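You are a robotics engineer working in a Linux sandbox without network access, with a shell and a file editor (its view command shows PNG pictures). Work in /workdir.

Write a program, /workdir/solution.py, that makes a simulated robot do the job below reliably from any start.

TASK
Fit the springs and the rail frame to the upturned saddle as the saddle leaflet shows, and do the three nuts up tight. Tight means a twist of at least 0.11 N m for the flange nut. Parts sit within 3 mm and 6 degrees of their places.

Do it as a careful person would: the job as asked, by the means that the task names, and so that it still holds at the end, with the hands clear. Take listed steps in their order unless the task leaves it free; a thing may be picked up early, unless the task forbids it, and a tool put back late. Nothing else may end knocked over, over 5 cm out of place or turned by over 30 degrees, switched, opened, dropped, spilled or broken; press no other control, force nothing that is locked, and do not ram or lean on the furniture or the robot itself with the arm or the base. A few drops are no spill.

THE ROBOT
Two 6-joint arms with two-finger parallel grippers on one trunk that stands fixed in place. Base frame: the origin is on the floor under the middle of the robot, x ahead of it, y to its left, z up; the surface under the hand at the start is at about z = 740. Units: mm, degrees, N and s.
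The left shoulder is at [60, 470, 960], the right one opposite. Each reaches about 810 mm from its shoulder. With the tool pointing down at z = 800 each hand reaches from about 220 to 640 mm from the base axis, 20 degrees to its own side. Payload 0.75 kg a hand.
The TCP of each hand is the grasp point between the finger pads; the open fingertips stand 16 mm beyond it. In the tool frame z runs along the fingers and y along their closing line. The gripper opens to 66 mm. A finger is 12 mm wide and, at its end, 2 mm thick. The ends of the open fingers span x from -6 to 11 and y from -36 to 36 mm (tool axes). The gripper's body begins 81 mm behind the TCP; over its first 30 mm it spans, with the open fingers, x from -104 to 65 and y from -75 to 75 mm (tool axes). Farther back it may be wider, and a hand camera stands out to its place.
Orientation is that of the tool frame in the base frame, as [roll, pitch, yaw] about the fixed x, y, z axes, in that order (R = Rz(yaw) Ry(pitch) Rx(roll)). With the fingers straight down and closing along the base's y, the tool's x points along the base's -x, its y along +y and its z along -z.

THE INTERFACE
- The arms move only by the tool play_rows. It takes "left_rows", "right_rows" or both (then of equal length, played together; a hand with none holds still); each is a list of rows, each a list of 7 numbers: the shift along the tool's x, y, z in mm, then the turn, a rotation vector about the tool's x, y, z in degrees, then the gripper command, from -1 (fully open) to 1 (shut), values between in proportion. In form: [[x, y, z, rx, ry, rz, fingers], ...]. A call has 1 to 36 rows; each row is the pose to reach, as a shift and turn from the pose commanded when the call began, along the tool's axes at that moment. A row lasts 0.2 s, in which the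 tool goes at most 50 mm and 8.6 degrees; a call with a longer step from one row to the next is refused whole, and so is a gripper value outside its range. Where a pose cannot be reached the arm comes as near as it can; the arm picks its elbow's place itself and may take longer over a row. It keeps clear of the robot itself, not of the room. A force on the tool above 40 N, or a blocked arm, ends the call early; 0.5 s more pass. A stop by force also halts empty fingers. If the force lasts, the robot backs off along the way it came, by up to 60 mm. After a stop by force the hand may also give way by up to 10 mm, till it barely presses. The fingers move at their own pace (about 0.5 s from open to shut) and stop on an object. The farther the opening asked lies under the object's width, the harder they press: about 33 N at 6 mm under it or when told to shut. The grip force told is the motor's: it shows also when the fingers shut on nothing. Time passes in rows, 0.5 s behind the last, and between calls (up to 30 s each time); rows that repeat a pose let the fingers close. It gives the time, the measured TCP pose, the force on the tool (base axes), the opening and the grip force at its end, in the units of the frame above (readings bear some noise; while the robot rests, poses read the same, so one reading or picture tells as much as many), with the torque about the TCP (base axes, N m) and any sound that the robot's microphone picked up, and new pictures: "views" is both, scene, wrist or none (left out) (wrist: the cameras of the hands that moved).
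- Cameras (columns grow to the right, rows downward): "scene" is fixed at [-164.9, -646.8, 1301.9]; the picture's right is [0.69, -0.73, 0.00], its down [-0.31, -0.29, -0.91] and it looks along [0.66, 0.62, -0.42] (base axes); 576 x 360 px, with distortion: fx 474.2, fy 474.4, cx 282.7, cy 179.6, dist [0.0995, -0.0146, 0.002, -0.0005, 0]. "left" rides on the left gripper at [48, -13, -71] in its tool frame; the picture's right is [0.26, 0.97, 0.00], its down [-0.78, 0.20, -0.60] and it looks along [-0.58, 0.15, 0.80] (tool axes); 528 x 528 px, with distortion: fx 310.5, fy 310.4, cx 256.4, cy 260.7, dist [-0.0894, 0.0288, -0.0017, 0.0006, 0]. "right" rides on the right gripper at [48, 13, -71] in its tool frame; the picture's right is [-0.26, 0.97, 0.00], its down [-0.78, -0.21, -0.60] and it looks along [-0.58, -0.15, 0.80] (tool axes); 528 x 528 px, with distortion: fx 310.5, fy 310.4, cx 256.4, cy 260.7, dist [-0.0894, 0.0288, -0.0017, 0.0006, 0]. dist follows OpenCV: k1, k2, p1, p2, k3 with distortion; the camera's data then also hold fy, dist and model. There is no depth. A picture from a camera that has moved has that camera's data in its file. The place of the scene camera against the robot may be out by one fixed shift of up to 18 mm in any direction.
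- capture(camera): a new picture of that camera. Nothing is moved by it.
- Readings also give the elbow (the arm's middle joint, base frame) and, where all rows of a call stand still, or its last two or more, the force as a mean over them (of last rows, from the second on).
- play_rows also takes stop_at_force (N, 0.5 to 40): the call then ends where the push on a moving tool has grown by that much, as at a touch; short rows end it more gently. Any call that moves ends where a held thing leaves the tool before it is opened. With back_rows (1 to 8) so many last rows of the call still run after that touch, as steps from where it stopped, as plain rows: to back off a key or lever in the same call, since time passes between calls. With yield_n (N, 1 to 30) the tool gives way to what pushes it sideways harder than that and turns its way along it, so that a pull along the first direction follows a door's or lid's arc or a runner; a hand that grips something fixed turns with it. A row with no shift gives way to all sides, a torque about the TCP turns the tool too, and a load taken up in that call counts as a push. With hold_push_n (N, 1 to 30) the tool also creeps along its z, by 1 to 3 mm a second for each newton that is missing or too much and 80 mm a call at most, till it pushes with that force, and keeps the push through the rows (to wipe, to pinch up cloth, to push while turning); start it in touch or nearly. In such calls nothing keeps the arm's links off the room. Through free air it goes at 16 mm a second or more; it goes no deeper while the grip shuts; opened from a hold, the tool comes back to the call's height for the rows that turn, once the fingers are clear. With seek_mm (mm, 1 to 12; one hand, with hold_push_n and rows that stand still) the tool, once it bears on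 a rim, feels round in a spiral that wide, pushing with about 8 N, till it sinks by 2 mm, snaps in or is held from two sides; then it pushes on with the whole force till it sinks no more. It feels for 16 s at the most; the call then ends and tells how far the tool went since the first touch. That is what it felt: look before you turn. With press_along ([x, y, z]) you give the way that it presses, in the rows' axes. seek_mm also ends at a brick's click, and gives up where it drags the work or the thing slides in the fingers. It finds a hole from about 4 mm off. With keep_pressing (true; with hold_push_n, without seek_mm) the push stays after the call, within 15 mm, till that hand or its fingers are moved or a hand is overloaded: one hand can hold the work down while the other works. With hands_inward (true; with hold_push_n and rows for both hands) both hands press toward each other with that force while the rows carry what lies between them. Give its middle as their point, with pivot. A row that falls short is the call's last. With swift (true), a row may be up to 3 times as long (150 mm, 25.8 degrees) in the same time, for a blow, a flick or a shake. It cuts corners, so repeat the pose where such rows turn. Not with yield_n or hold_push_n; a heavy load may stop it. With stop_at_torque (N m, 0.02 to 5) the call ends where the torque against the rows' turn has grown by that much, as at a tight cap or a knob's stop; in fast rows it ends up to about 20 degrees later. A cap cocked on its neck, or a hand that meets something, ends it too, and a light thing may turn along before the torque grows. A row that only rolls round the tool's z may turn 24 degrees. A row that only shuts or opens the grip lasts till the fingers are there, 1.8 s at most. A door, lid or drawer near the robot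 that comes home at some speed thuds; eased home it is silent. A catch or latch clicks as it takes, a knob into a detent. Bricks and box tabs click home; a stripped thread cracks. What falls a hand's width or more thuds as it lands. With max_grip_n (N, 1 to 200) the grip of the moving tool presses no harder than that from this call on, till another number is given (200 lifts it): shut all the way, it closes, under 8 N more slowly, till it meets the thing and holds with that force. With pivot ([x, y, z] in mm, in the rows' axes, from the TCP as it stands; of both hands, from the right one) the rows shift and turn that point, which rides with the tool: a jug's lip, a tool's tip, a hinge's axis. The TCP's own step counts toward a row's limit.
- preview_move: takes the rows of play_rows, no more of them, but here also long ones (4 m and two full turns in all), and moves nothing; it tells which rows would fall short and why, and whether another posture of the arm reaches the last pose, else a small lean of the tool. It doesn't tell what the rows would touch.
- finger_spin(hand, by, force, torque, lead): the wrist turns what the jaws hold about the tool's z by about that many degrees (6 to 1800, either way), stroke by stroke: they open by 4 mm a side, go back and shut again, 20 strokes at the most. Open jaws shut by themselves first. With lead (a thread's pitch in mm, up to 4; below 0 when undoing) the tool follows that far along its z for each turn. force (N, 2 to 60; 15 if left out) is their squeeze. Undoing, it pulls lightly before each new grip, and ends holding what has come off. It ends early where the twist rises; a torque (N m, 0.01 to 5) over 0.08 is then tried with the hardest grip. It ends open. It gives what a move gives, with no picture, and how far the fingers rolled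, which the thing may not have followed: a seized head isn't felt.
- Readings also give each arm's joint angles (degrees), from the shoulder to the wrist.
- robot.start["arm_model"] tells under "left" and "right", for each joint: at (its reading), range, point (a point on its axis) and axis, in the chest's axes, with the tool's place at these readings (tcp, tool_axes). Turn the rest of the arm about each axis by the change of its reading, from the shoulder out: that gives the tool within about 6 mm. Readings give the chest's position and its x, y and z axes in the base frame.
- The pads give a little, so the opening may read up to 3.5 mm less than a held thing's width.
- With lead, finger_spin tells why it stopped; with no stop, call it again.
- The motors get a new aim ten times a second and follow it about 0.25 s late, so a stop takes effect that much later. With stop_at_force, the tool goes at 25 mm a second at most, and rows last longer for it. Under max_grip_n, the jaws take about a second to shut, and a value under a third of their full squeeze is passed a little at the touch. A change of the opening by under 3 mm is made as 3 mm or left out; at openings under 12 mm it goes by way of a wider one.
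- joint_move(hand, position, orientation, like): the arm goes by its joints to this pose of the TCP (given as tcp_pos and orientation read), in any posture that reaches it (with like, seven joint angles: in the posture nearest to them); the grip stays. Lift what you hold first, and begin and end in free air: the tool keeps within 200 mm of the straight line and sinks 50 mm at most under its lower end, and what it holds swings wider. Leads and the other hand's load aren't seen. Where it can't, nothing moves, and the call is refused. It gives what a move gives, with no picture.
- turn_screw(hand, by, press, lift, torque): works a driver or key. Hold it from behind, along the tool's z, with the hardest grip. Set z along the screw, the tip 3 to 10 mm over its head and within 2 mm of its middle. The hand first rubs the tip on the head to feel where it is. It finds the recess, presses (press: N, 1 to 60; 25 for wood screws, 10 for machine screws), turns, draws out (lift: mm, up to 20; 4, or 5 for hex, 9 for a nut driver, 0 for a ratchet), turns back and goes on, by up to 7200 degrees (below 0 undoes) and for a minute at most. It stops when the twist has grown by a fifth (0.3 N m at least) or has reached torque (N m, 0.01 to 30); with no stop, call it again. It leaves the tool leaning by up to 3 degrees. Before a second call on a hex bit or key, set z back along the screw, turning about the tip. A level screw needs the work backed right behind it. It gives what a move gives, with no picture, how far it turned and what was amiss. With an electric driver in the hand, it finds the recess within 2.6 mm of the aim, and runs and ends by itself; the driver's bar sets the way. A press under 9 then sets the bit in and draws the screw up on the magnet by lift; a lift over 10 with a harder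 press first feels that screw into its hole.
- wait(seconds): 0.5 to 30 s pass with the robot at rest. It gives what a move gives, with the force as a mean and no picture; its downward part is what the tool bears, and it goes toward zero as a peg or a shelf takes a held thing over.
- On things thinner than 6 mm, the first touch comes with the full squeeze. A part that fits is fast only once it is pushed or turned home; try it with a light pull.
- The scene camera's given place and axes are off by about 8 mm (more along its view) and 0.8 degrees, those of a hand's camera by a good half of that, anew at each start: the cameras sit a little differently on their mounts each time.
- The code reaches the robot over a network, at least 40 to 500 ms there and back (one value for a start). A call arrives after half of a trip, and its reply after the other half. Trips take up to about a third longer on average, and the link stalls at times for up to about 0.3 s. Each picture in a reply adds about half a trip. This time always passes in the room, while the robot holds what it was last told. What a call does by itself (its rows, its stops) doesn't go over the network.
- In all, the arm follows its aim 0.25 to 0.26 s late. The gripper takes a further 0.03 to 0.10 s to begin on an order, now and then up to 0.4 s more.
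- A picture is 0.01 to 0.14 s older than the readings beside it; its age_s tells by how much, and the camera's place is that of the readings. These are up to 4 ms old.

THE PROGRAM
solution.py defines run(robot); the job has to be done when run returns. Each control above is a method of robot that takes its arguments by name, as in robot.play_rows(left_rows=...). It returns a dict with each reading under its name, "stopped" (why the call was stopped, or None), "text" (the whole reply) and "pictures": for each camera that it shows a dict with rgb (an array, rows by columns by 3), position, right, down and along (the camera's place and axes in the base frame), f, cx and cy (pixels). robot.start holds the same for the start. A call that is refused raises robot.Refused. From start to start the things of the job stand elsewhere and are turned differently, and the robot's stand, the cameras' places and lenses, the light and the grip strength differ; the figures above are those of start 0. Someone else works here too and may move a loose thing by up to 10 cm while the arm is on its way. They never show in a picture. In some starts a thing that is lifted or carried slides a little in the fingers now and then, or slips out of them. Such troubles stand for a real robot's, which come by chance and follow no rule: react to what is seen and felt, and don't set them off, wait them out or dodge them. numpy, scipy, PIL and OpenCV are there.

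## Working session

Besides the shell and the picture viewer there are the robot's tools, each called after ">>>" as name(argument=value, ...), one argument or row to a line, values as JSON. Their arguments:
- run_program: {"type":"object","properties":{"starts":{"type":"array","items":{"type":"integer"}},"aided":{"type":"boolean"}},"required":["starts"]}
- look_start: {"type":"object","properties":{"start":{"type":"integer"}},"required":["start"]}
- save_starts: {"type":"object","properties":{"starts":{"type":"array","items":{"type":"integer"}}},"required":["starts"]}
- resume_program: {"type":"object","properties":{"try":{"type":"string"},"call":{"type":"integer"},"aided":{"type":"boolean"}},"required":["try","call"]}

Start 0 reads:
time: 0.0
left_tcp_pos: [355.6, 219.4, 1015.9]
left_orientation: [179.4, -0.6, 179.9]
left_force: [0.2, -0.3, -0.8]
left_torque: [-0.02, 0.02, 0.01]
left_opening: 66.1
left_grasp_force: 0.1
left_joint angles: [40.3, 6.4, 0.0, 90.4, 0.0, 84.1, 40.1]
left_elbow: [131.1, 410.0, 1251.2]
right_tcp_pos: [342.8, -79.5, 989.8]
right_orientation: [-179.3, -0.5, -179.7]
right_force: [0.1, -0.4, -0.3]
right_torque: [-0.03, 0.03, 0.0]
right_opening: 66.1
right_grasp_force: 0.0
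right_joint angles: [54.1, 26.1, 0.0, 66.4, 0.0, 88.3, 53.8]
right_elbow: [169.1, -319.9, 1202.9]
chest position: [-0.1, -0.2, 960.0]
chest axes: [[1.0, 0.0, 0.0], [0.0, 1.0, 0.0], [0.0, 0.0, 1.0]]
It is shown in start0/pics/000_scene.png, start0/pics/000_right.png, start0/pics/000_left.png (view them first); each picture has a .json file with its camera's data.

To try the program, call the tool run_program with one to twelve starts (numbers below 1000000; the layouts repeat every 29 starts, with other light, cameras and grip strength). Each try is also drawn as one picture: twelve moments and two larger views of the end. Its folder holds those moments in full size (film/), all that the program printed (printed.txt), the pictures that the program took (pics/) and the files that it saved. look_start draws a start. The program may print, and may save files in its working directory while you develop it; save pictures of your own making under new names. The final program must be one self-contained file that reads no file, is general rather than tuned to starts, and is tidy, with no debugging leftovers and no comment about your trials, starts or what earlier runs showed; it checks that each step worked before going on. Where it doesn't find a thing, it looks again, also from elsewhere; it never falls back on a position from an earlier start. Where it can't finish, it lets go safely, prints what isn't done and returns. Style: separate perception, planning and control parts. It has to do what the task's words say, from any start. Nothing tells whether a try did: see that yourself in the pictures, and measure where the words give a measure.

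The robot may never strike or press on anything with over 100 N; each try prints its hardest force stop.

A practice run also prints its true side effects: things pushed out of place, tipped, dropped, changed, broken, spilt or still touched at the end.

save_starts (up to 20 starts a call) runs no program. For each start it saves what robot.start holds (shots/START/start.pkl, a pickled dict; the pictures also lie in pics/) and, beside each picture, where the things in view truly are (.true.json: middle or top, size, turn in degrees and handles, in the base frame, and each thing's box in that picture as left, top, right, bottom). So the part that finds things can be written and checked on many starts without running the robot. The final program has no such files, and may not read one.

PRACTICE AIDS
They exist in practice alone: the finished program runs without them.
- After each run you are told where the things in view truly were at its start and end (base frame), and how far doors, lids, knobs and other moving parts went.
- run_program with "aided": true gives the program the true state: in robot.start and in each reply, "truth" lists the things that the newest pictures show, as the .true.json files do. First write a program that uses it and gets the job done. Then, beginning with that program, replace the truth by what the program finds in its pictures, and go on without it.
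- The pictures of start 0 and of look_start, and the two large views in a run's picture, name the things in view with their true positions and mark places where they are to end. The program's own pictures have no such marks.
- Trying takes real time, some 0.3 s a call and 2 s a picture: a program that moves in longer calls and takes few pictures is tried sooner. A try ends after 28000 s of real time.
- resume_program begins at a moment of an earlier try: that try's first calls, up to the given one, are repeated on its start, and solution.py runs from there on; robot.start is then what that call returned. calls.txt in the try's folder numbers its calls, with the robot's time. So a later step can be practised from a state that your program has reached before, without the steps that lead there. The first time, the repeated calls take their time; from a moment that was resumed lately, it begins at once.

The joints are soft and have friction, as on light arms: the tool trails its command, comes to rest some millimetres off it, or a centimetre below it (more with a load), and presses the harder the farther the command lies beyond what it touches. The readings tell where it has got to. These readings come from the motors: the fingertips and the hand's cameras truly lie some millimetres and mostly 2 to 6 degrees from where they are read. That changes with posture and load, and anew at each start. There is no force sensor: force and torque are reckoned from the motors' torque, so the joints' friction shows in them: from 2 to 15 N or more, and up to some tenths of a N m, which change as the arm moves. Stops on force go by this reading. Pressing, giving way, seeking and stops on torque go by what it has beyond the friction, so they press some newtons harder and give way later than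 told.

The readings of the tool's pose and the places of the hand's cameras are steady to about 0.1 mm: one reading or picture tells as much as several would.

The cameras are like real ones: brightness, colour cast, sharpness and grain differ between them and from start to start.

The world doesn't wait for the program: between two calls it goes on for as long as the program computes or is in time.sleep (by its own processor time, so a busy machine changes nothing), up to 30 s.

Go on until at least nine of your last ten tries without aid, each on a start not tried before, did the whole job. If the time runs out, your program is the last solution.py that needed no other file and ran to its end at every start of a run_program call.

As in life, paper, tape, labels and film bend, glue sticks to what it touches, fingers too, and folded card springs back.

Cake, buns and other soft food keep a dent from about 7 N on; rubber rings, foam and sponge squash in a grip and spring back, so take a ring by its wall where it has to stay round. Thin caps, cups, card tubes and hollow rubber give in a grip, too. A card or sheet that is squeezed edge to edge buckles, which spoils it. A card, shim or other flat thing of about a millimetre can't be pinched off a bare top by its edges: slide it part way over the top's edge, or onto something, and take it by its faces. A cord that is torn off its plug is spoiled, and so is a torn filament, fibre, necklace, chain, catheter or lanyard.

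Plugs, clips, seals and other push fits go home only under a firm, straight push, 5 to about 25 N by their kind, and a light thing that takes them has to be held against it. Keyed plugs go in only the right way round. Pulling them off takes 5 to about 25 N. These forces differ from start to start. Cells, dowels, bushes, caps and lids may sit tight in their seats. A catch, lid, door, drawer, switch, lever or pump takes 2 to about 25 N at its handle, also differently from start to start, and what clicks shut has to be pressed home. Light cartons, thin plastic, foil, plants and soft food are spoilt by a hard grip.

```bash
cd /workdir; ls -laR . | head -60; nproc; free -g; python3 -V; pip list 2>/dev/null | head -80
```

```text
.:
total 16
drwxr-xr-x  4 agent agent 4096 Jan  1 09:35 .
drwxr-xr-x 22 root  root  4096 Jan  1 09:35 ..
drwxr-xr-x  2 agent agent 4096 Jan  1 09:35 pics
drwxr-xr-x  3 agent agent 4096 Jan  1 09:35 start0

./pics:
total 8
drwxr-xr-x 2 agent agent 4096 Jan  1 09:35 .
drwxr-xr-x 4 agent agent 4096 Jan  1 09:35 ..

./start0:
total 12
drwxr-xr-x 3 agent agent 4096 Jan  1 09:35 .
drwxr-xr-x 4 agent agent 4096 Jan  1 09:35 ..
drwxr-xr-x 2 agent agent 4096 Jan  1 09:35 pics

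./start0/pics:
total 972
drwxr-xr-x 2 agent agent   4096 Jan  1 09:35 .
drwxr-xr-x 3 agent agent   4096 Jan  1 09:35 ..
-rw-r--r-- 1 agent agent    274 Jan  1  1970 000_left.json
-rw-r--r-- 1 agent agent 342721 Jan  1  1970 000_left.png
-rw-r--r-- 1 agent agent    277 Jan  1  1970 000_right.json
-rw-r--r-- 1 agent agent 325473 Jan  1  1970 000_right.png
-rw-r--r-- 1 agent agent    276 Jan  1  1970 000_scene.json
-rw-r--r-- 1 agent agent 302371 Jan  1  1970 000_scene.png
2
               total        used        free      shared  buff/cache   available
Mem:               3           0           3           0           0           3
Swap:              0           0           0
Python 3.13.15
```

View /workdir/start0/pics/000_scene.png

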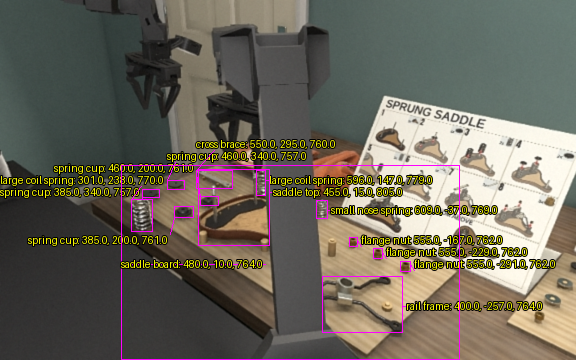

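View /workdir/start0/pics/000_right.png

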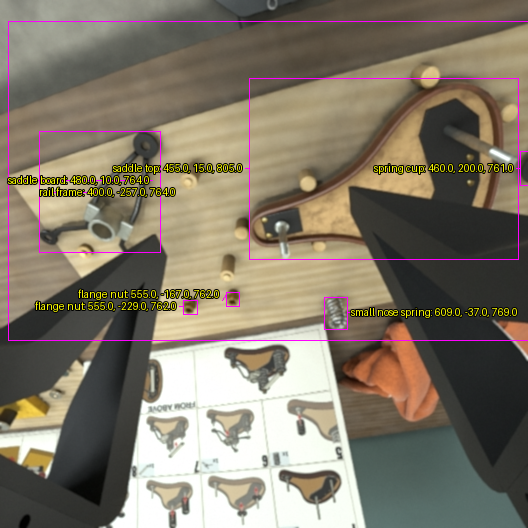

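View /workdir/start0/pics/000_left.png

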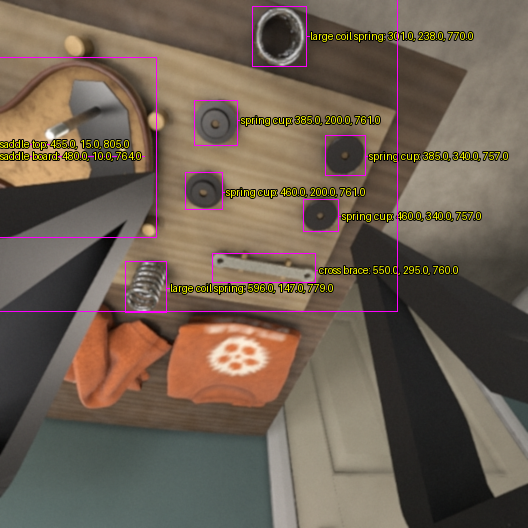

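>>> save_starts(
  starts=[0,1,2,3,4,5,6,7,8,9,10,11,12,13,14,15,16,17,18,19],
)

```text
shots/0: start.pkl, pics/000_scene.true.json, pics/000_right.true.json, pics/000_left.true.json
shots/1: start.pkl, pics/000_scene.true.json, pics/000_right.true.json, pics/000_left.true.json
shots/2: start.pkl, pics/000_scene.true.json, pics/000_right.true.json, pics/000_left.true.json
shots/3: start.pkl, pics/000_scene.true.json, pics/000_right.true.json, pics/000_left.true.json
shots/4: start.pkl, pics/000_scene.true.json, pics/000_right.true.json, pics/000_left.true.json
shots/5: start.pkl, pics/000_scene.true.json, pics/000_right.true.json, pics/000_left.true.json
shots/6: start.pkl, pics/000_scene.true.json, pics/000_right.true.json, pics/000_left.true.json
shots/7: start.pkl, pics/000_scene.true.json, pics/000_right.true.json, pics/000_left.true.json
shots/8: start.pkl, pics/000_scene.true.json, pics/000_right.true.json, pics/000_left.true.json
shots/9: start.pkl, pics/000_scene.true.json, pics/000_right.true.json, pics/000_left.true.json
shots/10: start.pkl, pics/000_scene.true.json, pics/000_right.true.json, pics/000_left.true.json
shots/11: start.pkl, pics/000_scene.true.json, pics/000_right.true.json, pics/000_left.true.json
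shots/12: start.pkl, pics/000_scene.true.json, pics/000_right.true.json, pics/000_left.true.json
shots/13: start.pkl, pics/000_scene.true.json, pics/000_right.true.json, pics/000_left.true.json
shots/14: start.pkl, pics/000_scene.true.json, pics/000_right.true.json, pics/000_left.true.json
shots/15: start.pkl, pics/000_scene.true.json, pics/000_right.true.json, pics/000_left.true.json
shots/16: start.pkl, pics/000_scene.true.json, pics/000_right.true.json, pics/000_left.true.json
shots/17: start.pkl, pics/000_scene.true.json, pics/000_right.true.json, pics/000_left.true.json
shots/18: start.pkl, pics/000_scene.true.json, pics/000_right.true.json, pics/000_left.true.json
shots/19: start.pkl, pics/000_scene.true.json, pics/000_right.true.json, pics/000_left.true.json
```

```bash
cd /workdir; ls -R shots/0; cat shots/0/pics/000_scene.true.json; echo; python3 -c "
import pickle
d=pickle.load(open('shots/0/start.pkl','rb'))
for k,v in d.items():
    if k=='pictures':
        for c,p in v.items(): print(c,{a:(b if a!='rgb' else b.shape) for a,b in p.items()})
    else: print(k,':',v)
"
```

```text
shots/0:
pics
start.pkl

shots/0/pics:
000_left.json
000_left.png
000_left.true.json
000_right.json
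000_right.png
000_right.true.json
000_scene.json
000_scene.png
000_scene.true.json
{"time_s": 0.0, "things": [{"name": "spring cup", "centre": [385.0, 200.0, 761.0], "size": [42.0, 42.0, 9.0], "yaw": -90.0, "tilt": 0, "foot_top_z": [757.0, 766.0], "box": [174, 206, 193, 217]}, {"name": "spring cup", "centre": [385.0, 340.0, 757.0], "size": [42.0, 42.0, 9.0], "yaw": -90.0, "tilt": 180, "foot_top_z": [753.0, 762.0], "box": [142, 189, 159, 197]}, {"name": "large coil spring", "centre": [301.0, 238.0, 770.0], "size": [40.0, 38.0, 60.0], "yaw": 24.0, "tilt": 0, "foot_top_z": [740.0, 800.0], "box": [131, 199, 152, 231]}, {"name": "spring cup", "centre": [460.0, 200.0, 761.0], "size": [42.0, 42.0, 9.0], "yaw": -90.0, "tilt": 0, "foot_top_z": [757.0, 766.0], "box": [200, 196, 218, 205]}, {"name": "spring cup", "centre": [460.0, 340.0, 757.0], "size": [42.0, 42.0, 9.0], "yaw": -90.0, "tilt": 180, "foot_top_z": [753.0, 762.0], "box": [167, 180, 184, 189]}, {"name": "large coil spring", "centre": [596.0, 147.0, 779.0], "size": [40.0, 38.0, 60.0], "yaw": -131.0, "tilt": 0, "foot_top_z": [749.0, 809.0], "box": [256, 170, 265, 195]}, {"name": "small nose spring", "centre": [609.0, -37.0, 769.0], "size": [24.0, 23.0, 40.0], "yaw": -138.0, "tilt": 0, "foot_top_z": [749.0, 789.0], "box": [316, 200, 327, 218]}, {"name": "rail frame", "centre": [400.0, -257.0, 764.0], "size": [194.0, 141.0, 54.0], "yaw": 131.0, "tilt": 10, "foot_top_z": [721.0, 807.0], "box": [322, 276, 402, 332]}, {"name": "cross brace", "centre": [550.0, 295.0, 760.0], "size": [142.0, 22.0, 4.0], "yaw": -90.0, "tilt": 0, "foot_top_z": [758.0, 762.0], "box": [196, 170, 232, 188]}, {"name": "flange nut", "centre": [555.0, -167.0, 762.0], "size": [18.0, 18.0, 11.0], "yaw": -90.0, "tilt": 0, "foot_top_z": [757.0, 768.0], "box":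 [349, 237, 357, 246]}, {"name": "flange nut", "centre": [555.0, -229.0, 762.0], "size": [18.0, 18.0, 11.0], "yaw": -90.0, "tilt": 0, "foot_top_z": [757.0, 768.0], "box": [373, 248, 382, 258]}, {"name": "flange nut", "centre": [555.0, -291.0, 762.0], "size": [18.0, 18.0, 11.0], "yaw": -90.0, "tilt": 0, "foot_top_z": [757.0, 768.0], "box": [400, 261, 410, 271]}, {"name": "saddle top", "centre": [455.0, 15.0, 805.0], "size": [259.0, 200.0, 112.0], "yaw": -90.0, "tilt": 0, "foot_top_z": [749.0, 861.0], "box": [198, 169, 269, 245]}, {"name": "saddle board", "centre": [480.0, 10.0, 764.0], "size": [740.0, 300.0, 47.0], "yaw": -90.0, "tilt": 0, "foot_top_z": [740.0, 787.0], "box": [121, 165, 459, 359]}]}
stopped : None
text : time: 0.0
left_tcp_pos: [355.6, 219.4, 1015.9]
left_orientation: [179.4, -0.6, 179.9]
left_force: [0.2, -0.3, -0.8]
left_torque: [-0.02, 0.02, 0.01]
left_opening: 66.1
left_grasp_force: 0.1
left_joint angles: [40.3, 6.4, 0.0, 90.4, 0.0, 84.1, 40.1]
left_elbow: [131.1, 410.0, 1251.2]
right_tcp_pos: [342.8, -79.5, 989.8]
right_orientation: [-179.3, -0.5, -179.7]
right_force: [0.1, -0.4, -0.3]
right_torque: [-0.03, 0.03, 0.0]
right_opening: 66.1
right_grasp_force: 0.0
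right_joint angles: [54.1, 26.1, 0.0, 66.4, 0.0, 88.3, 53.8]
right_elbow: [169.1, -319.9, 1202.9]
chest position: [-0.1, -0.2, 960.0]
chest axes: [[1.0, 0.0, 0.0], [0.0, 1.0, 0.0], [0.0, 0.0, 1.0]]
time : 0.0
left_tcp_pos : [355.6, 219.4, 1015.9]
left_orientation : [179.4, -0.6, 179.9]
left_force : [0.2, -0.3, -0.8]
left_torque : [-0.02, 0.02, 0.01]
left_opening : 66.1
left_grasp_force : 0.1
left_joint angles : [40.3, 6.4, 0.0, 90.4, 0.0, 84.1, 40.1]
left_elbow : [131.1, 410.0, 1251.2]
right_tcp_pos : [342.8, -79.5, 989.8]
right_orientation : [-179.3, -0.5, -179.7]
right_force : [0.1, -0.4, -0.3]
right_torque : [-0.03, 0.03, 0.0]
right_opening : 66.1
right_grasp_force : 0.0
right_joint angles : [54.1, 26.1, 0.0, 66.4, 0.0, 88.3, 53.8]
right_elbow : [169.1, -319.9, 1202.9]
chest position : [-0.1, -0.2, 960.0]
chest axes : [[1.0, 0.0, 0.0], [0.0, 1.0, 0.0], [0.0, 0.0, 1.0]]
scene {'position': array([-164.9, -646.8, 1301.9]), 'right': array([ 0.6886, -0.7251,  0.    ]), 'down': array([-0.3076, -0.2921, -0.9056]), 'along': array([ 0.6567,  0.6236, -0.4241]), 'f': 474.2, 'cx': 282.7, 'cy': 179.6, 'fy': 474.4, 'dist': array([ 0.0995, -0.0146,  0.002 , -0.0005,  0.    ]), 'model': 'radial', 'age_s': 0.029, 'rgb': (360, 576, 3)}
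right {'position': array([ 294.9,  -65.2, 1060.6]), 'right': array([ 0.2516,  0.9677, -0.0147]), 'down': array([ 0.7831, -0.1948,  0.5906]), 'along': array([ 0.5687, -0.1601, -0.8068]), 'f': 310.5, 'cx': 256.4, 'cy': 260.7, 'fy': 310.4, 'dist': array([-0.0894,  0.0288, -0.0017,  0.0006,  0.    ]), 'model': 'radial', 'age_s': 0.051, 'rgb': (528, 528, 3)}
left {'position': array([ 307.9,  206.2, 1087.7]), 'right': array([-0.2533,  0.9673,  0.0143]), 'down': array([0.7838, 0.1965, 0.5892]), 'along': array([ 0.5671,  0.1604, -0.808 ]), 'f': 310.5, 'cx': 256.4, 'cy': 260.7, 'fy': 310.4, 'dist': array([-0.0894,  0.0288, -0.0017,  0.0006,  0.    ]), 'model': 'radial', 'age_s': 0.026, 'rgb': (528, 528, 3)}
arm_model : {'left': {'at': [40.31, 6.43, 0.0, 90.42, -0.04, 84.06, 40.14], 'range': [[-175.0, 175.0], [-104.0, 70.0], [0.0, 0.0], [2.0, 178.0], [-175.0, 175.0], [-105.0, 126.0], [-175.0, 175.0]], 'point': [[60.0, 470.0, -48.0], [60.0, 470.0, 0.0], [60.0, 470.0, 0.0], [130.8, 410.0, 291.4], [282.2, 281.5, 267.6], [357.9, 217.3, 255.7], [356.7, 218.4, 150.9]], 'axis': [[0.0, 0.0, -1.0], [0.6469, 0.7626, 0.0], [0.0, 0.0, 0.0], [0.6469, 0.7626, 0.0], [-0.7571, 0.6423, 0.1193], [0.647, 0.7625, 0.0008], [0.0116, -0.0109, 0.9999]], 'slides': [False, False, False, False, False, False, False], 'tcp': [355.7, 219.5, 55.9], 'tool_axes': [[-0.9999, 0.0022, 0.0108], [0.0023, 0.9999, 0.0108], [-0.0108, 0.0108, -0.9999]]}, 'right': {'at': [54.09, 26.14, 0.0, 66.44, 0.01, 88.34, 53.76], 'range': [[-175.0, 175.0], [-104.0, 70.0], [0.0, 0.0], [2.0, 178.0], [-175.0, 175.0], [-105.0, 126.0], [-175.0, 175.0]], 'point': [[60.0, -470.0, -48.1], [60.0, -470.0, 0.0], [60.0, -470.0, 0.0], [168.9, -319.7, 243.1], [286.0, -157.8, 234.1], [344.6, -76.9, 229.6], [343.6, -78.3, 124.9]], 'axis': [[0.0, 0.0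, 1.0], [-0.81, 0.5865, 0.0], [0.0, 0.0, 0.0], [-0.81, 0.5865, 0.0], [0.5859, 0.8091, -0.0449], [-0.8099, 0.5865, 0.0002], [-0.0095, -0.0128, -0.9999]], 'slides': [False, False, False, False, False, False, False], 'tcp': [342.8, -79.5, 29.9], 'tool_axes': [[-1.0, -0.0049, 0.0088], [-0.005, 0.9999, -0.0127], [-0.0087, -0.0128, -0.9999]]}}
```

```bash
cd /workdir; mkdir -p tmp; python3 -c "
from PIL import Image
for g in range(2):
    W=Image.new('RGB',(576*3,360*4))
    for i in range(10):
        im=Image.open(f'shots/{g*10+i}/pics/000_scene.png')
        W.paste(im,(576*(i%3),360*(i//3)))
    W.save(f'tmp/scenes{g}.png')
"
```

```text
(no output)
```

View /workdir/tmp/scenes0.png

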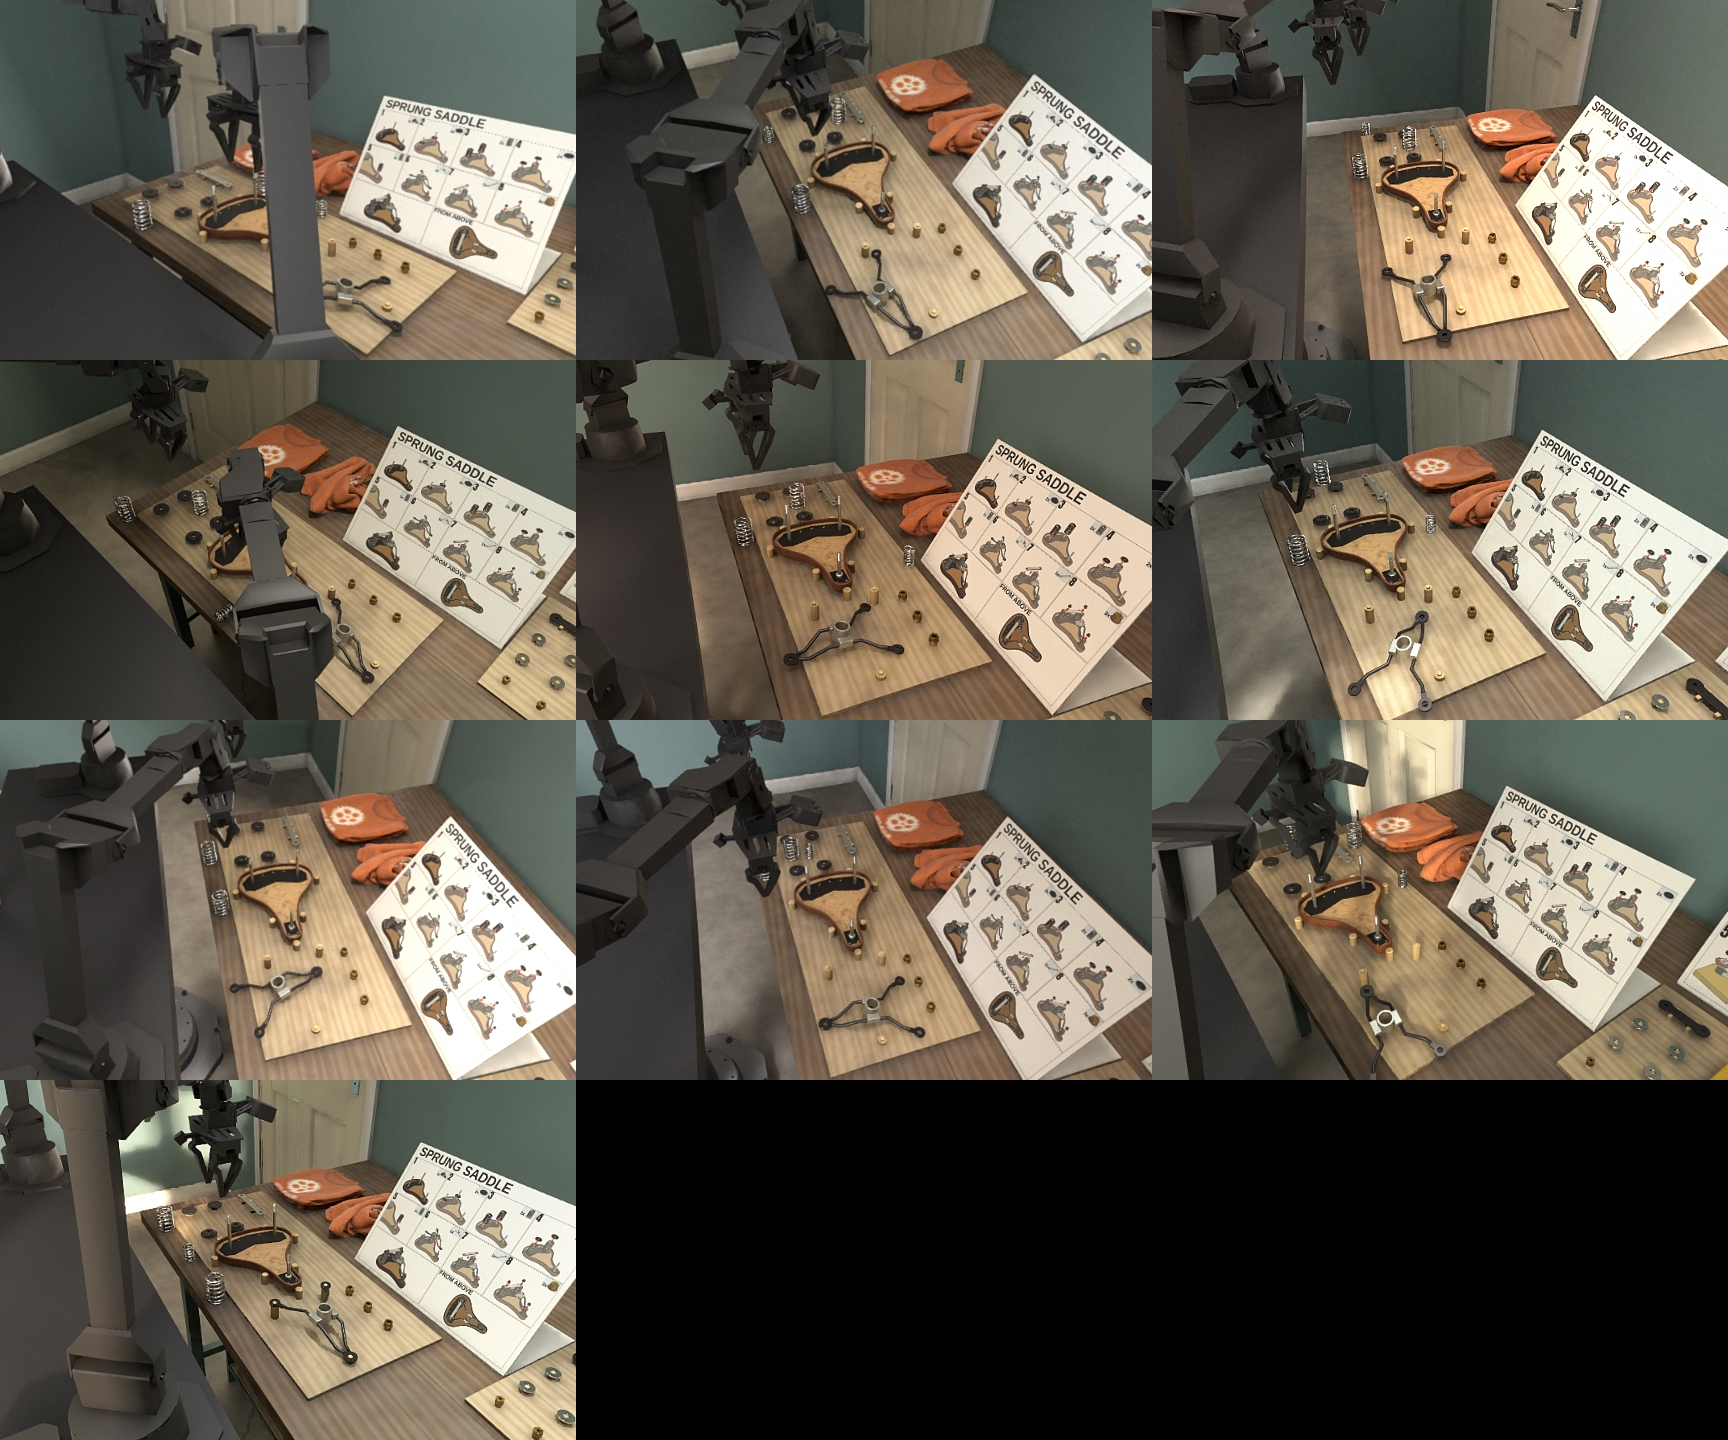

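>>> save_starts(
  starts=[20,21,22,23,24,25,26,27,28,29,30,31,32,33,34,35,36,37,38,39],
)

```text
shots/20: start.pkl, pics/000_scene.true.json, pics/000_right.true.json, pics/000_left.true.json
shots/21: start.pkl, pics/000_scene.true.json, pics/000_right.true.json, pics/000_left.true.json
shots/22: start.pkl, pics/000_scene.true.json, pics/000_right.true.json, pics/000_left.true.json
shots/23: start.pkl, pics/000_scene.true.json, pics/000_right.true.json, pics/000_left.true.json
shots/24: start.pkl, pics/000_scene.true.json, pics/000_right.true.json, pics/000_left.true.json
shots/25: start.pkl, pics/000_scene.true.json, pics/000_right.true.json, pics/000_left.true.json
shots/26: start.pkl, pics/000_scene.true.json, pics/000_right.true.json, pics/000_left.true.json
shots/27: start.pkl, pics/000_scene.true.json, pics/000_right.true.json, pics/000_left.true.json
shots/28: start.pkl, pics/000_scene.true.json, pics/000_right.true.json, pics/000_left.true.json
shots/29: start.pkl, pics/000_scene.true.json, pics/000_right.true.json, pics/000_left.true.json
shots/30: start.pkl, pics/000_scene.true.json, pics/000_right.true.json, pics/000_left.true.json
shots/31: start.pkl, pics/000_scene.true.json, pics/000_right.true.json, pics/000_left.true.json
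shots/32: start.pkl, pics/000_scene.true.json, pics/000_right.true.json, pics/000_left.true.json
shots/33: start.pkl, pics/000_scene.true.json, pics/000_right.true.json, pics/000_left.true.json
shots/34: start.pkl, pics/000_scene.true.json, pics/000_right.true.json, pics/000_left.true.json
shots/35: start.pkl, pics/000_scene.true.json, pics/000_right.true.json, pics/000_left.true.json
shots/36: start.pkl, pics/000_scene.true.json, pics/000_right.true.json, pics/000_left.true.json
shots/37: start.pkl, pics/000_scene.true.json, pics/000_right.true.json, pics/000_left.true.json
shots/38: start.pkl, pics/000_scene.true.json, pics/000_right.true.json, pics/000_left.true.json
shots/39: start.pkl, pics/000_scene.true.json, pics/000_right.true.json, pics/000_left.true.json
```

```bash
cd /workdir; cat > tmp/tab.py <<'E'
import json,glob,pickle,sys
for s in range(40):
    T={}
    for c in ['scene','left','right']:
        for t in json.load(open(f'shots/{s}/pics/000_{c}.true.json'))['things']:
            T[(t['name'],tuple(t['centre']))]=t
    d=pickle.load(open(f'shots/{s}/start.pkl','rb'))
    print('---',s,d['left_tcp_pos'],d['left_orientation'],d['right_tcp_pos'],d['right_orientation'],d['chest position'], d['arm_model']['left']['point'][1])
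    out=[]
    for k in sorted(T):
        t=T[k]
        out.append(f"{t['name'].split()[0][:3]+t['name'].split()[-1][:3]} {[int(x) for x in t['centre']]} y{t['yaw']:.0f} t{t['tilt']}")
    print(' | '.join(out))
E
python3 tmp/tab.py | head -64
```

```text
--- 0 [355.6, 219.4, 1015.9] [179.4, -0.6, 179.9] [342.8, -79.5, 989.8] [-179.3, -0.5, -179.7] [-0.1, -0.2, 960.0] [60.0, 470.0, 0.0]
crobra [550, 295, 760] y-90 t0 | flanut [555, -291, 762] y-90 t0 | flanut [555, -229, 762] y-90 t0 | flanut [555, -167, 762] y-90 t0 | larspr [301, 238, 770] y24 t0 | larspr [596, 147, 779] y-131 t0 | raifra [400, -257, 764] y131 t10 | sadboa [480, 10, 764] y-90 t0 | sadtop [455, 15, 805] y-90 t0 | smaspr [609, -37, 769] y-138 t0 | sprcup [385, 200, 761] y-90 t0 | sprcup [385, 340, 757] y-90 t180 | sprcup [460, 200, 761] y-90 t0 | sprcup [460, 340, 757] y-90 t180
--- 1 [314.3, 161.2, 1049.9] [179.4, -0.6, 179.9] [327.1, -132.3, 1038.3] [-179.3, -0.6, -179.8] [0.1, -0.0, 960.2] [60.0, 470.0, 0.0]
crobra [550, 195, 760] y-90 t0 | flanut [555, -391, 762] y-90 t0 | flanut [555, -329, 762] y-90 t0 | flanut [555, -267, 762] y-90 t0 | larspr [307, -73, 770] y-26 t0 | larspr [499, 168, 779] y99 t0 | raifra [365, -362, 763] y-75 t12 | sadboa [480, -90, 764] y-90 t0 | sadtop [455, -85, 805] y-90 t0 | smaspr [308, 179, 760] y61 t0 | sprcup [385, 100, 761] y-90 t0 | sprcup [385, 240, 757] y-90 t180 | sprcup [460, 100, 761] y-90 t0 | sprcup [460, 240, 757] y-90 t180
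--- 2 [351.3, 225.9, 1035.0] [179.4, -0.7, 179.8] [277.5, -79.1, 1080.6] [-179.2, -0.5, -179.8] [0.1, 0.1, 959.9] [60.0, 470.0, 0.0]
crobra [550, 195, 760] y-90 t0 | flanut [555, -391, 762] y-90 t0 | flanut [555, -329, 762] y-90 t0 | flanut [555, -267, 762] y-90 t0 | larspr [310, 68, 770] y-90 t0 | larspr [460, 170, 779] y-90 t0 | raifra [393, -383, 764] y-86 t10 | sadboa [480, -90, 764] y-90 t0 | sadtop [455, -85, 805] y-90 t0 | smaspr [348, 297, 760] y52 t0 | sprcup [385, 100, 761] y-90 t0 | sprcup [385, 240, 757] y-90 t180 | sprcup [460, 100, 761] y-90 t0 | sprcup [460, 240, 757] y-90 t180
--- 3 [366.4, 266.5, 1032.3] [179.5, -0.8, 179.8] [351.4, -27.5, 965.2] [-179.2, -0.5, -179.8] [-0.1, -0.0, 960.1] [60.0, 470.0, 0.0]
crobra [550, 345, 760] y-90 t0 | flanut [555, -241, 762] y-90 t0 | flanut [555, -179, 762] y-90 t0 | flanut [555, -117, 762] y-90 t0 | larspr [313, 443, 770] y91 t0 | larspr [460, 320, 779] y-90 t0 | raifra [425, -199, 773] y-98 t16 | sadboa [480, 60, 764] y-90 t0 | sadtop [455, 65, 805] y-90 t0 | smaspr [301, 27, 751] y-90 t90 | sprcup [385, 250, 761] y-90 t0 | sprcup [385, 390, 757] y-90 t180 | sprcup [460, 250, 761] y-90 t0 | sprcup [460, 390, 757] y-90 t180
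--- 4 [343.8, 75.1, 998.6] [179.3, -0.6, 179.8] [316.0, -157.6, 1051.7] [-179.3, -0.5, -179.9] [-0.0, 0.0, 960.1] [60.0, 470.0, 0.0]
crobra [550, 195, 760] y-90 t0 | flanut [555, -391, 762] y-90 t0 | flanut [555, -329, 762] y-90 t0 | flanut [555, -267, 762] y-90 t0 | larspr [305, 63, 770] y-152 t0 | larspr [460, 170, 779] y-90 t0 | raifra [399, -333, 764] y-174 t10 | sadboa [480, -90, 764] y-90 t0 | sadtop [455, -85, 805] y-90 t0 | smaspr [621, -160, 769] y-157 t0 | sprcup [385, 100, 761] y-90 t0 | sprcup [385, 240, 757] y-90 t180 | sprcup [460, 100, 761] y-90 t0 | sprcup [460, 240, 757] y-90 t180
--- 5 [358.7, 214.0, 1041.3] [179.4, -0.6, 179.9] [348.3, -51.9, 1017.3] [-179.3, -0.7, -179.6] [0.0, -0.1, 959.9] [60.0, 470.0, 0.0]
crobra [600, 345, 760] y-90 t0 | flanut [605, -241, 762] y-90 t0 | flanut [605, -179, 762] y-90 t0 | flanut [605, -117, 762] y-90 t0 | larspr [356, 142, 770] y74 t0 | larspr [493, 458, 770] y64 t0 | raifra [459, -209, 763] y48 t12 | sadboa [530, 60, 764] y-90 t0 | sadtop [505, 65, 805] y-90 t0 | smaspr [655, 104, 769] y84 t0 | sprcup [435, 250, 761] y-90 t0 | sprcup [435, 390, 757] y-90 t180 | sprcup [510, 250, 761] y-90 t0 | sprcup [510, 390, 757] y-90 t180
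--- 6 [416.1, 277.2, 999.5] [179.6, -0.7, 179.9] [338.4, -96.4, 1012.4] [-179.3, -0.7, -179.6] [-0.1, 0.0, 960.0] [60.0, 470.0, 0.0]
crobra [550, 195, 760] y-90 t0 | flanut [555, -391, 762] y-90 t0 | flanut [555, -329, 762] y-90 t0 | flanut [555, -267, 762] y-90 t0 | folt-s [775, 192, 771] y-89 t0 | larspr [300, 142, 770] y-4 t0 | larspr [304, -56, 770] y-98 t0 | raifra [396, -323, 762] y16 t12 | sadboa [480, -90, 764] y-90 t0 | sadtop [455, -85, 805] y-90 t0 | smaspr [327, 301, 760] y-116 t0 | sprcup [385, 100, 761] y-90 t0 | sprcup [385, 240, 757] y-90 t180 | sprcup [460, 100, 761] y-90 t0 | sprcup [460, 240, 757] y-90 t180
--- 7 [348.7, 229.6, 1010.8] [179.4, -0.7, 179.9] [338.0, -96.9, 1012.6] [-179.2, -0.5, -179.7] [-0.1, 0.0, 960.0] [60.0, 470.0, 0.0]
crobra [600, 295, 760] y-90 t0 | flanut [605, -291, 762] y-90 t0 | flanut [605, -229, 762] y-90 t0 | flanut [605, -167, 762] y-90 t0 | larspr [354, 223, 770] y103 t0 | larspr [435, 270, 779] y-90 t0 | raifra [482, -266, 764] y177 t10 | sadboa [530, 10, 764] y-90 t0 | sadtop [505, 15, 805] y-90 t0 | smaspr [483, 258, 769] y170 t0 | sprcup [435, 200, 761] y-90 t0 | sprcup [435, 340, 757] y-90 t180 | sprcup [510, 200, 761] y-90 t0 | sprcup [510, 340, 757] y-90 t180
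--- 8 [472.3, 351.5, 994.0] [179.8, -0.8, -180.0] [336.5, -104.7, 1025.4] [-179.3, -0.6, -179.7] [-0.1, -0.0, 960.0] [60.0, 470.0, 0.0]
crobra [550, 295, 760] y-90 t0 | flanut [555, -291, 762] y-90 t0 | flanut [555, -229, 762] y-90 t0 | flanut [555, -167, 762] y-90 t0 | folt-s [775, 292, 771] y-89 t0 | folt-s [780, 299, 750] y-91 t0 | larspr [468, 401, 770] y-83 t0 | larspr [605, 304, 779] y117 t0 | raifra [361, -265, 763] y84 t12 | sadboa [480, 10, 764] y-90 t0 | sadtop [455, 15, 805] y-90 t0 | smaspr [611, 71, 769] y-168 t0 | sprcup [385, 200, 761] y-90 t0 | sprcup [385, 340, 757] y-90 t180 | sprcup [460, 200, 761] y-90 t0 | sprcup [460, 340, 757] y-90 t180
--- 9 [271.1, 99.6, 1083.4] [179.2, -0.5, 179.8] [318.0, -153.1, 1015.7] [-179.3, -0.5, -179.8] [-0.0, -0.1, 960.1] [60.0, 470.0, 0.0]
crobra [550, 195, 760] y-90 t0 | flanut [555, -391, 762] y-90 t0 | flanut [555, -329, 762] y-90 t0 | flanut [555, -267, 762] y-90 t0 | larspr [304, -136, 770] y164 t0 | larspr [309, 207, 770] y24 t0 | raifra [440, -341, 782] y-90 t0 | sadboa [480, -90, 764] y-90 t0 | sadtop [455, -85, 805] y-90 t0 | smaspr [308, 37, 760] y124 t0 | sprcup [385, 100, 761] y-90 t0 | sprcup [385, 240, 757] y-90 t180 | sprcup [460, 100, 761] y-90 t0 | sprcup [460, 240, 757] y-90 t180
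--- 10 [313.6, 163.2, 1084.2] [179.2, -0.4, 179.9] [331.2, -120.9, 1009.8] [-179.3, -0.5, -179.8] [-0.1, -0.1, 960.0] [60.0, 470.0, 0.0]
crobra [500, 245, 760] y-90 t0 | flanut [505, -341, 762] y-90 t0 | flanut [505, -279, 762] y-90 t0 | flanut [505, -217, 762] y-90 t0 | larspr [295, 353, 770] y177 t0 | larspr [365, 218, 779] y46 t0 | raifra [358, -346, 761] y36 t13 | sadboa [430, -40, 764] y-90 t0 | sadtop [405, -35, 805] y-90 t0 | smaspr [557, -102, 769] y-159 t0 | sprcup [335, 150, 761] y-90 t0 | sprcup [335, 290, 757] y-90 t180 | sprcup [410, 150, 761] y-90 t0 | sprcup [410, 290, 757] y-90 t180
--- 11 [344.0, 236.1, 1013.6] [179.5, -0.7, 179.9] [346.3, -62.3, 965.1] [-179.1, -0.6, -179.8] [-0.1, 0.0, 960.0] [60.0, 470.0, 0.0]
crobra [550, 295, 760] y-90 t0 | flanut [555, -291, 762] y-90 t0 | flanut [555, -229, 762] y-90 t0 | flanut [555, -167, 762] y-90 t0 | larspr [460, 270, 779] y-90 t0 | larspr [600, 357, 779] y4 t0 | raifra [440, -241, 782] y-90 t0 | sadboa [480, 10, 764] y-90 t0 | sadtop [455, 15, 805] y-90 t0 | smaspr [600, 156, 769] y172 t0 | sprcup [385, 200, 761] y-90 t0 | sprcup [385, 340, 757] y-90 t180 | sprcup [460, 200, 761] y-90 t0 | sprcup [460, 340, 757] y-90 t180
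--- 12 [403.2, 236.8, 1010.2] [179.5, -0.6, 179.8] [339.7, -94.6, 1004.0] [-179.3, -0.5, -179.7] [-0.1, -0.1, 960.1] [60.0, 470.0, 0.0]
crobra [500, 245, 760] y-90 t0 | flanut [505, -341, 762] y-90 t0 | flanut [505, -279, 762] y-90 t0 | flanut [505, -217, 762] y-90 t0 | folt-s [725, 242, 771] y-89 t0 | folt-s [730, 248, 750] y-91 t0 | larspr [258, 125, 770] y134 t0 | larspr [566, 22, 779] y-142 t0 | raifra [344, -305, 764] y-78 t11 | sadboa [430, -40, 764] y-90 t0 | sadtop [405, -35, 805] y-90 t0 | smaspr [563, 247, 769] y158 t0 | sprcup [335, 150, 761] y-90 t0 | sprcup [335, 290, 757] y-90 t180 | sprcup [410, 150, 761] y-90 t0 | sprcup [410, 290, 757] y-90 t180
--- 13 [331.4, 122.2, 1038.8] [179.2, -0.5, 179.8] [259.1, -127.7, 1071.9] [-179.2, -0.5, -179.8] [-0.0, 0.0, 960.1] [60.0, 470.0, 0.0]
crobra [550, 195, 760] y-90 t0 | flanut [555, -391, 762] y-90 t0 | flanut [555, -329, 762] y-90 t0 | flanut [555, -267, 762] y-90 t0 | larspr [302, 151, 770] y-178 t0 | larspr [305, 278, 770] y-43 t0 | raifra [405, -420, 761] y78 t13 | sadboa [480, -90, 764] y-90 t0 | sadtop [455, -85, 805] y-90 t0 | smaspr [612, -69, 769] y-145 t0 | sprcup [385, 100, 761] y-90 t0 | sprcup [385, 240, 757] y-90 t180 | sprcup [460, 100, 761] y-90 t0 | sprcup [460, 240, 757] y-90 t180
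--- 14 [324.1, 140.8, 1043.1] [179.3, -0.5, 179.8] [393.1, -218.2, 1029.0] [-179.5, -0.7, -179.8] [0.0, 0.1, 960.2] [60.0, 470.0, 0.0]
crobra [500, 145, 760] y-90 t0 | flanut [505, -441, 762] y-90 t0 | flanut [505, -379, 762] y-90 t0 | flanut [505, -317, 762] y-90 t0 | larspr [394, 253, 770] y-91 t0 | larspr [464, 251, 770] y81 t0 | raifra [365, -443, 764] y-6 t10 | sadboa [430, -140, 764] y-90 t0 | sadlea [700, -415, 873] y-90 t0 | sadtop [405, -135, 805] y-90 t0 | smaspr [274, 258, 760] y-121 t0 | sprcup [335, 50, 761] y-90 t0 | sprcup [335, 190, 757] y-90 t180 | sprcup [410, 50, 761] y-90 t0 | sprcup [410, 190, 757] y-90 t180
--- 15 [375.2, 281.9, 1073.0] [179.5, -0.8, 179.9] [278.2, -73.8, 1044.8] [-179.3, -0.5, -179.7] [0.2, -0.0, 959.7] [60.0, 470.0, 0.0]
crobra [550, 295, 760] y-90 t0 | flanut [555, -291, 762] y-90 t0 | flanut [555, -229, 762] y-90 t0 | flanut [555, -167, 762] y-90 t0 | larspr [305, 354, 770] y-154 t0 | larspr [396, 407, 770] y119 t0 | raifra [440, -241, 782] y-90 t0 | sadboa [480, 10, 764] y-90 t0 | sadtop [455, 15, 805] y-90 t0 | smaspr [593, 99, 769] y-2 t0 | sprcup [385, 200, 761] y-90 t0 | sprcup [385, 340, 757] y-90 t180 | sprcup [460, 200, 761] y-90 t0 | sprcup [460, 340, 757] y-90 t180
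--- 16 [270.4, 103.8, 1057.9] [179.2, -0.4, 179.9] [373.6, -185.4, 1005.0] [-179.4, -0.6, -179.8] [-0.1, 0.1, 959.9] [60.0, 470.0, 0.0]Traceback (most recent call last):
  File "/workdir/tmp/tab.py", line 12, in <module>
    out.append(f"{t['name'].split()[0][:3]+t['name'].split()[-1][:3]} {[int(x) for x in t['centre']]} y{t['yaw']:.0f} t{t['tilt']}")
                                                                                                        ~^^^^^^^
KeyError: 'yaw'
```

>>> look_start(
  start=9,
)

```text
time: 0.0
left_tcp_pos: [271.1, 99.6, 1083.4]
left_orientation: [179.2, -0.5, 179.8]
left_force: [0.7, -0.5, 1.2]
left_torque: [0.01, -0.08, -0.01]
left_opening: 66.1
left_grasp_force: 0.1
left_joint angles: [60.3, 14.6, 0.0, 66.2, 0.0, 100.1, 60.1]
left_elbow: [126.1, 354.0, 1234.9]
right_tcp_pos: [318.0, -153.1, 1015.7]
right_orientation: [-179.3, -0.5, -179.8]
right_force: [-0.3, -1.6, -0.6]
right_torque: [0.05, -0.01, 0.0]
right_opening: 66.1
right_grasp_force: 0.2
right_joint angles: [50.9, 10.5, 0.0, 85.1, 0.0, 85.4, 50.6]
right_elbow: [131.0, -382.2, 1244.0]
chest position: [-0.0, -0.1, 960.1]
chest axes: [[1.0, 0.0, 0.0], [0.0, 1.0, 0.0], [0.0, 0.0, 1.0]]
pictures: runs/003_start9/pics/000_scene.png, runs/003_start9/pics/000_right.png, runs/003_start9/pics/000_left.png
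```

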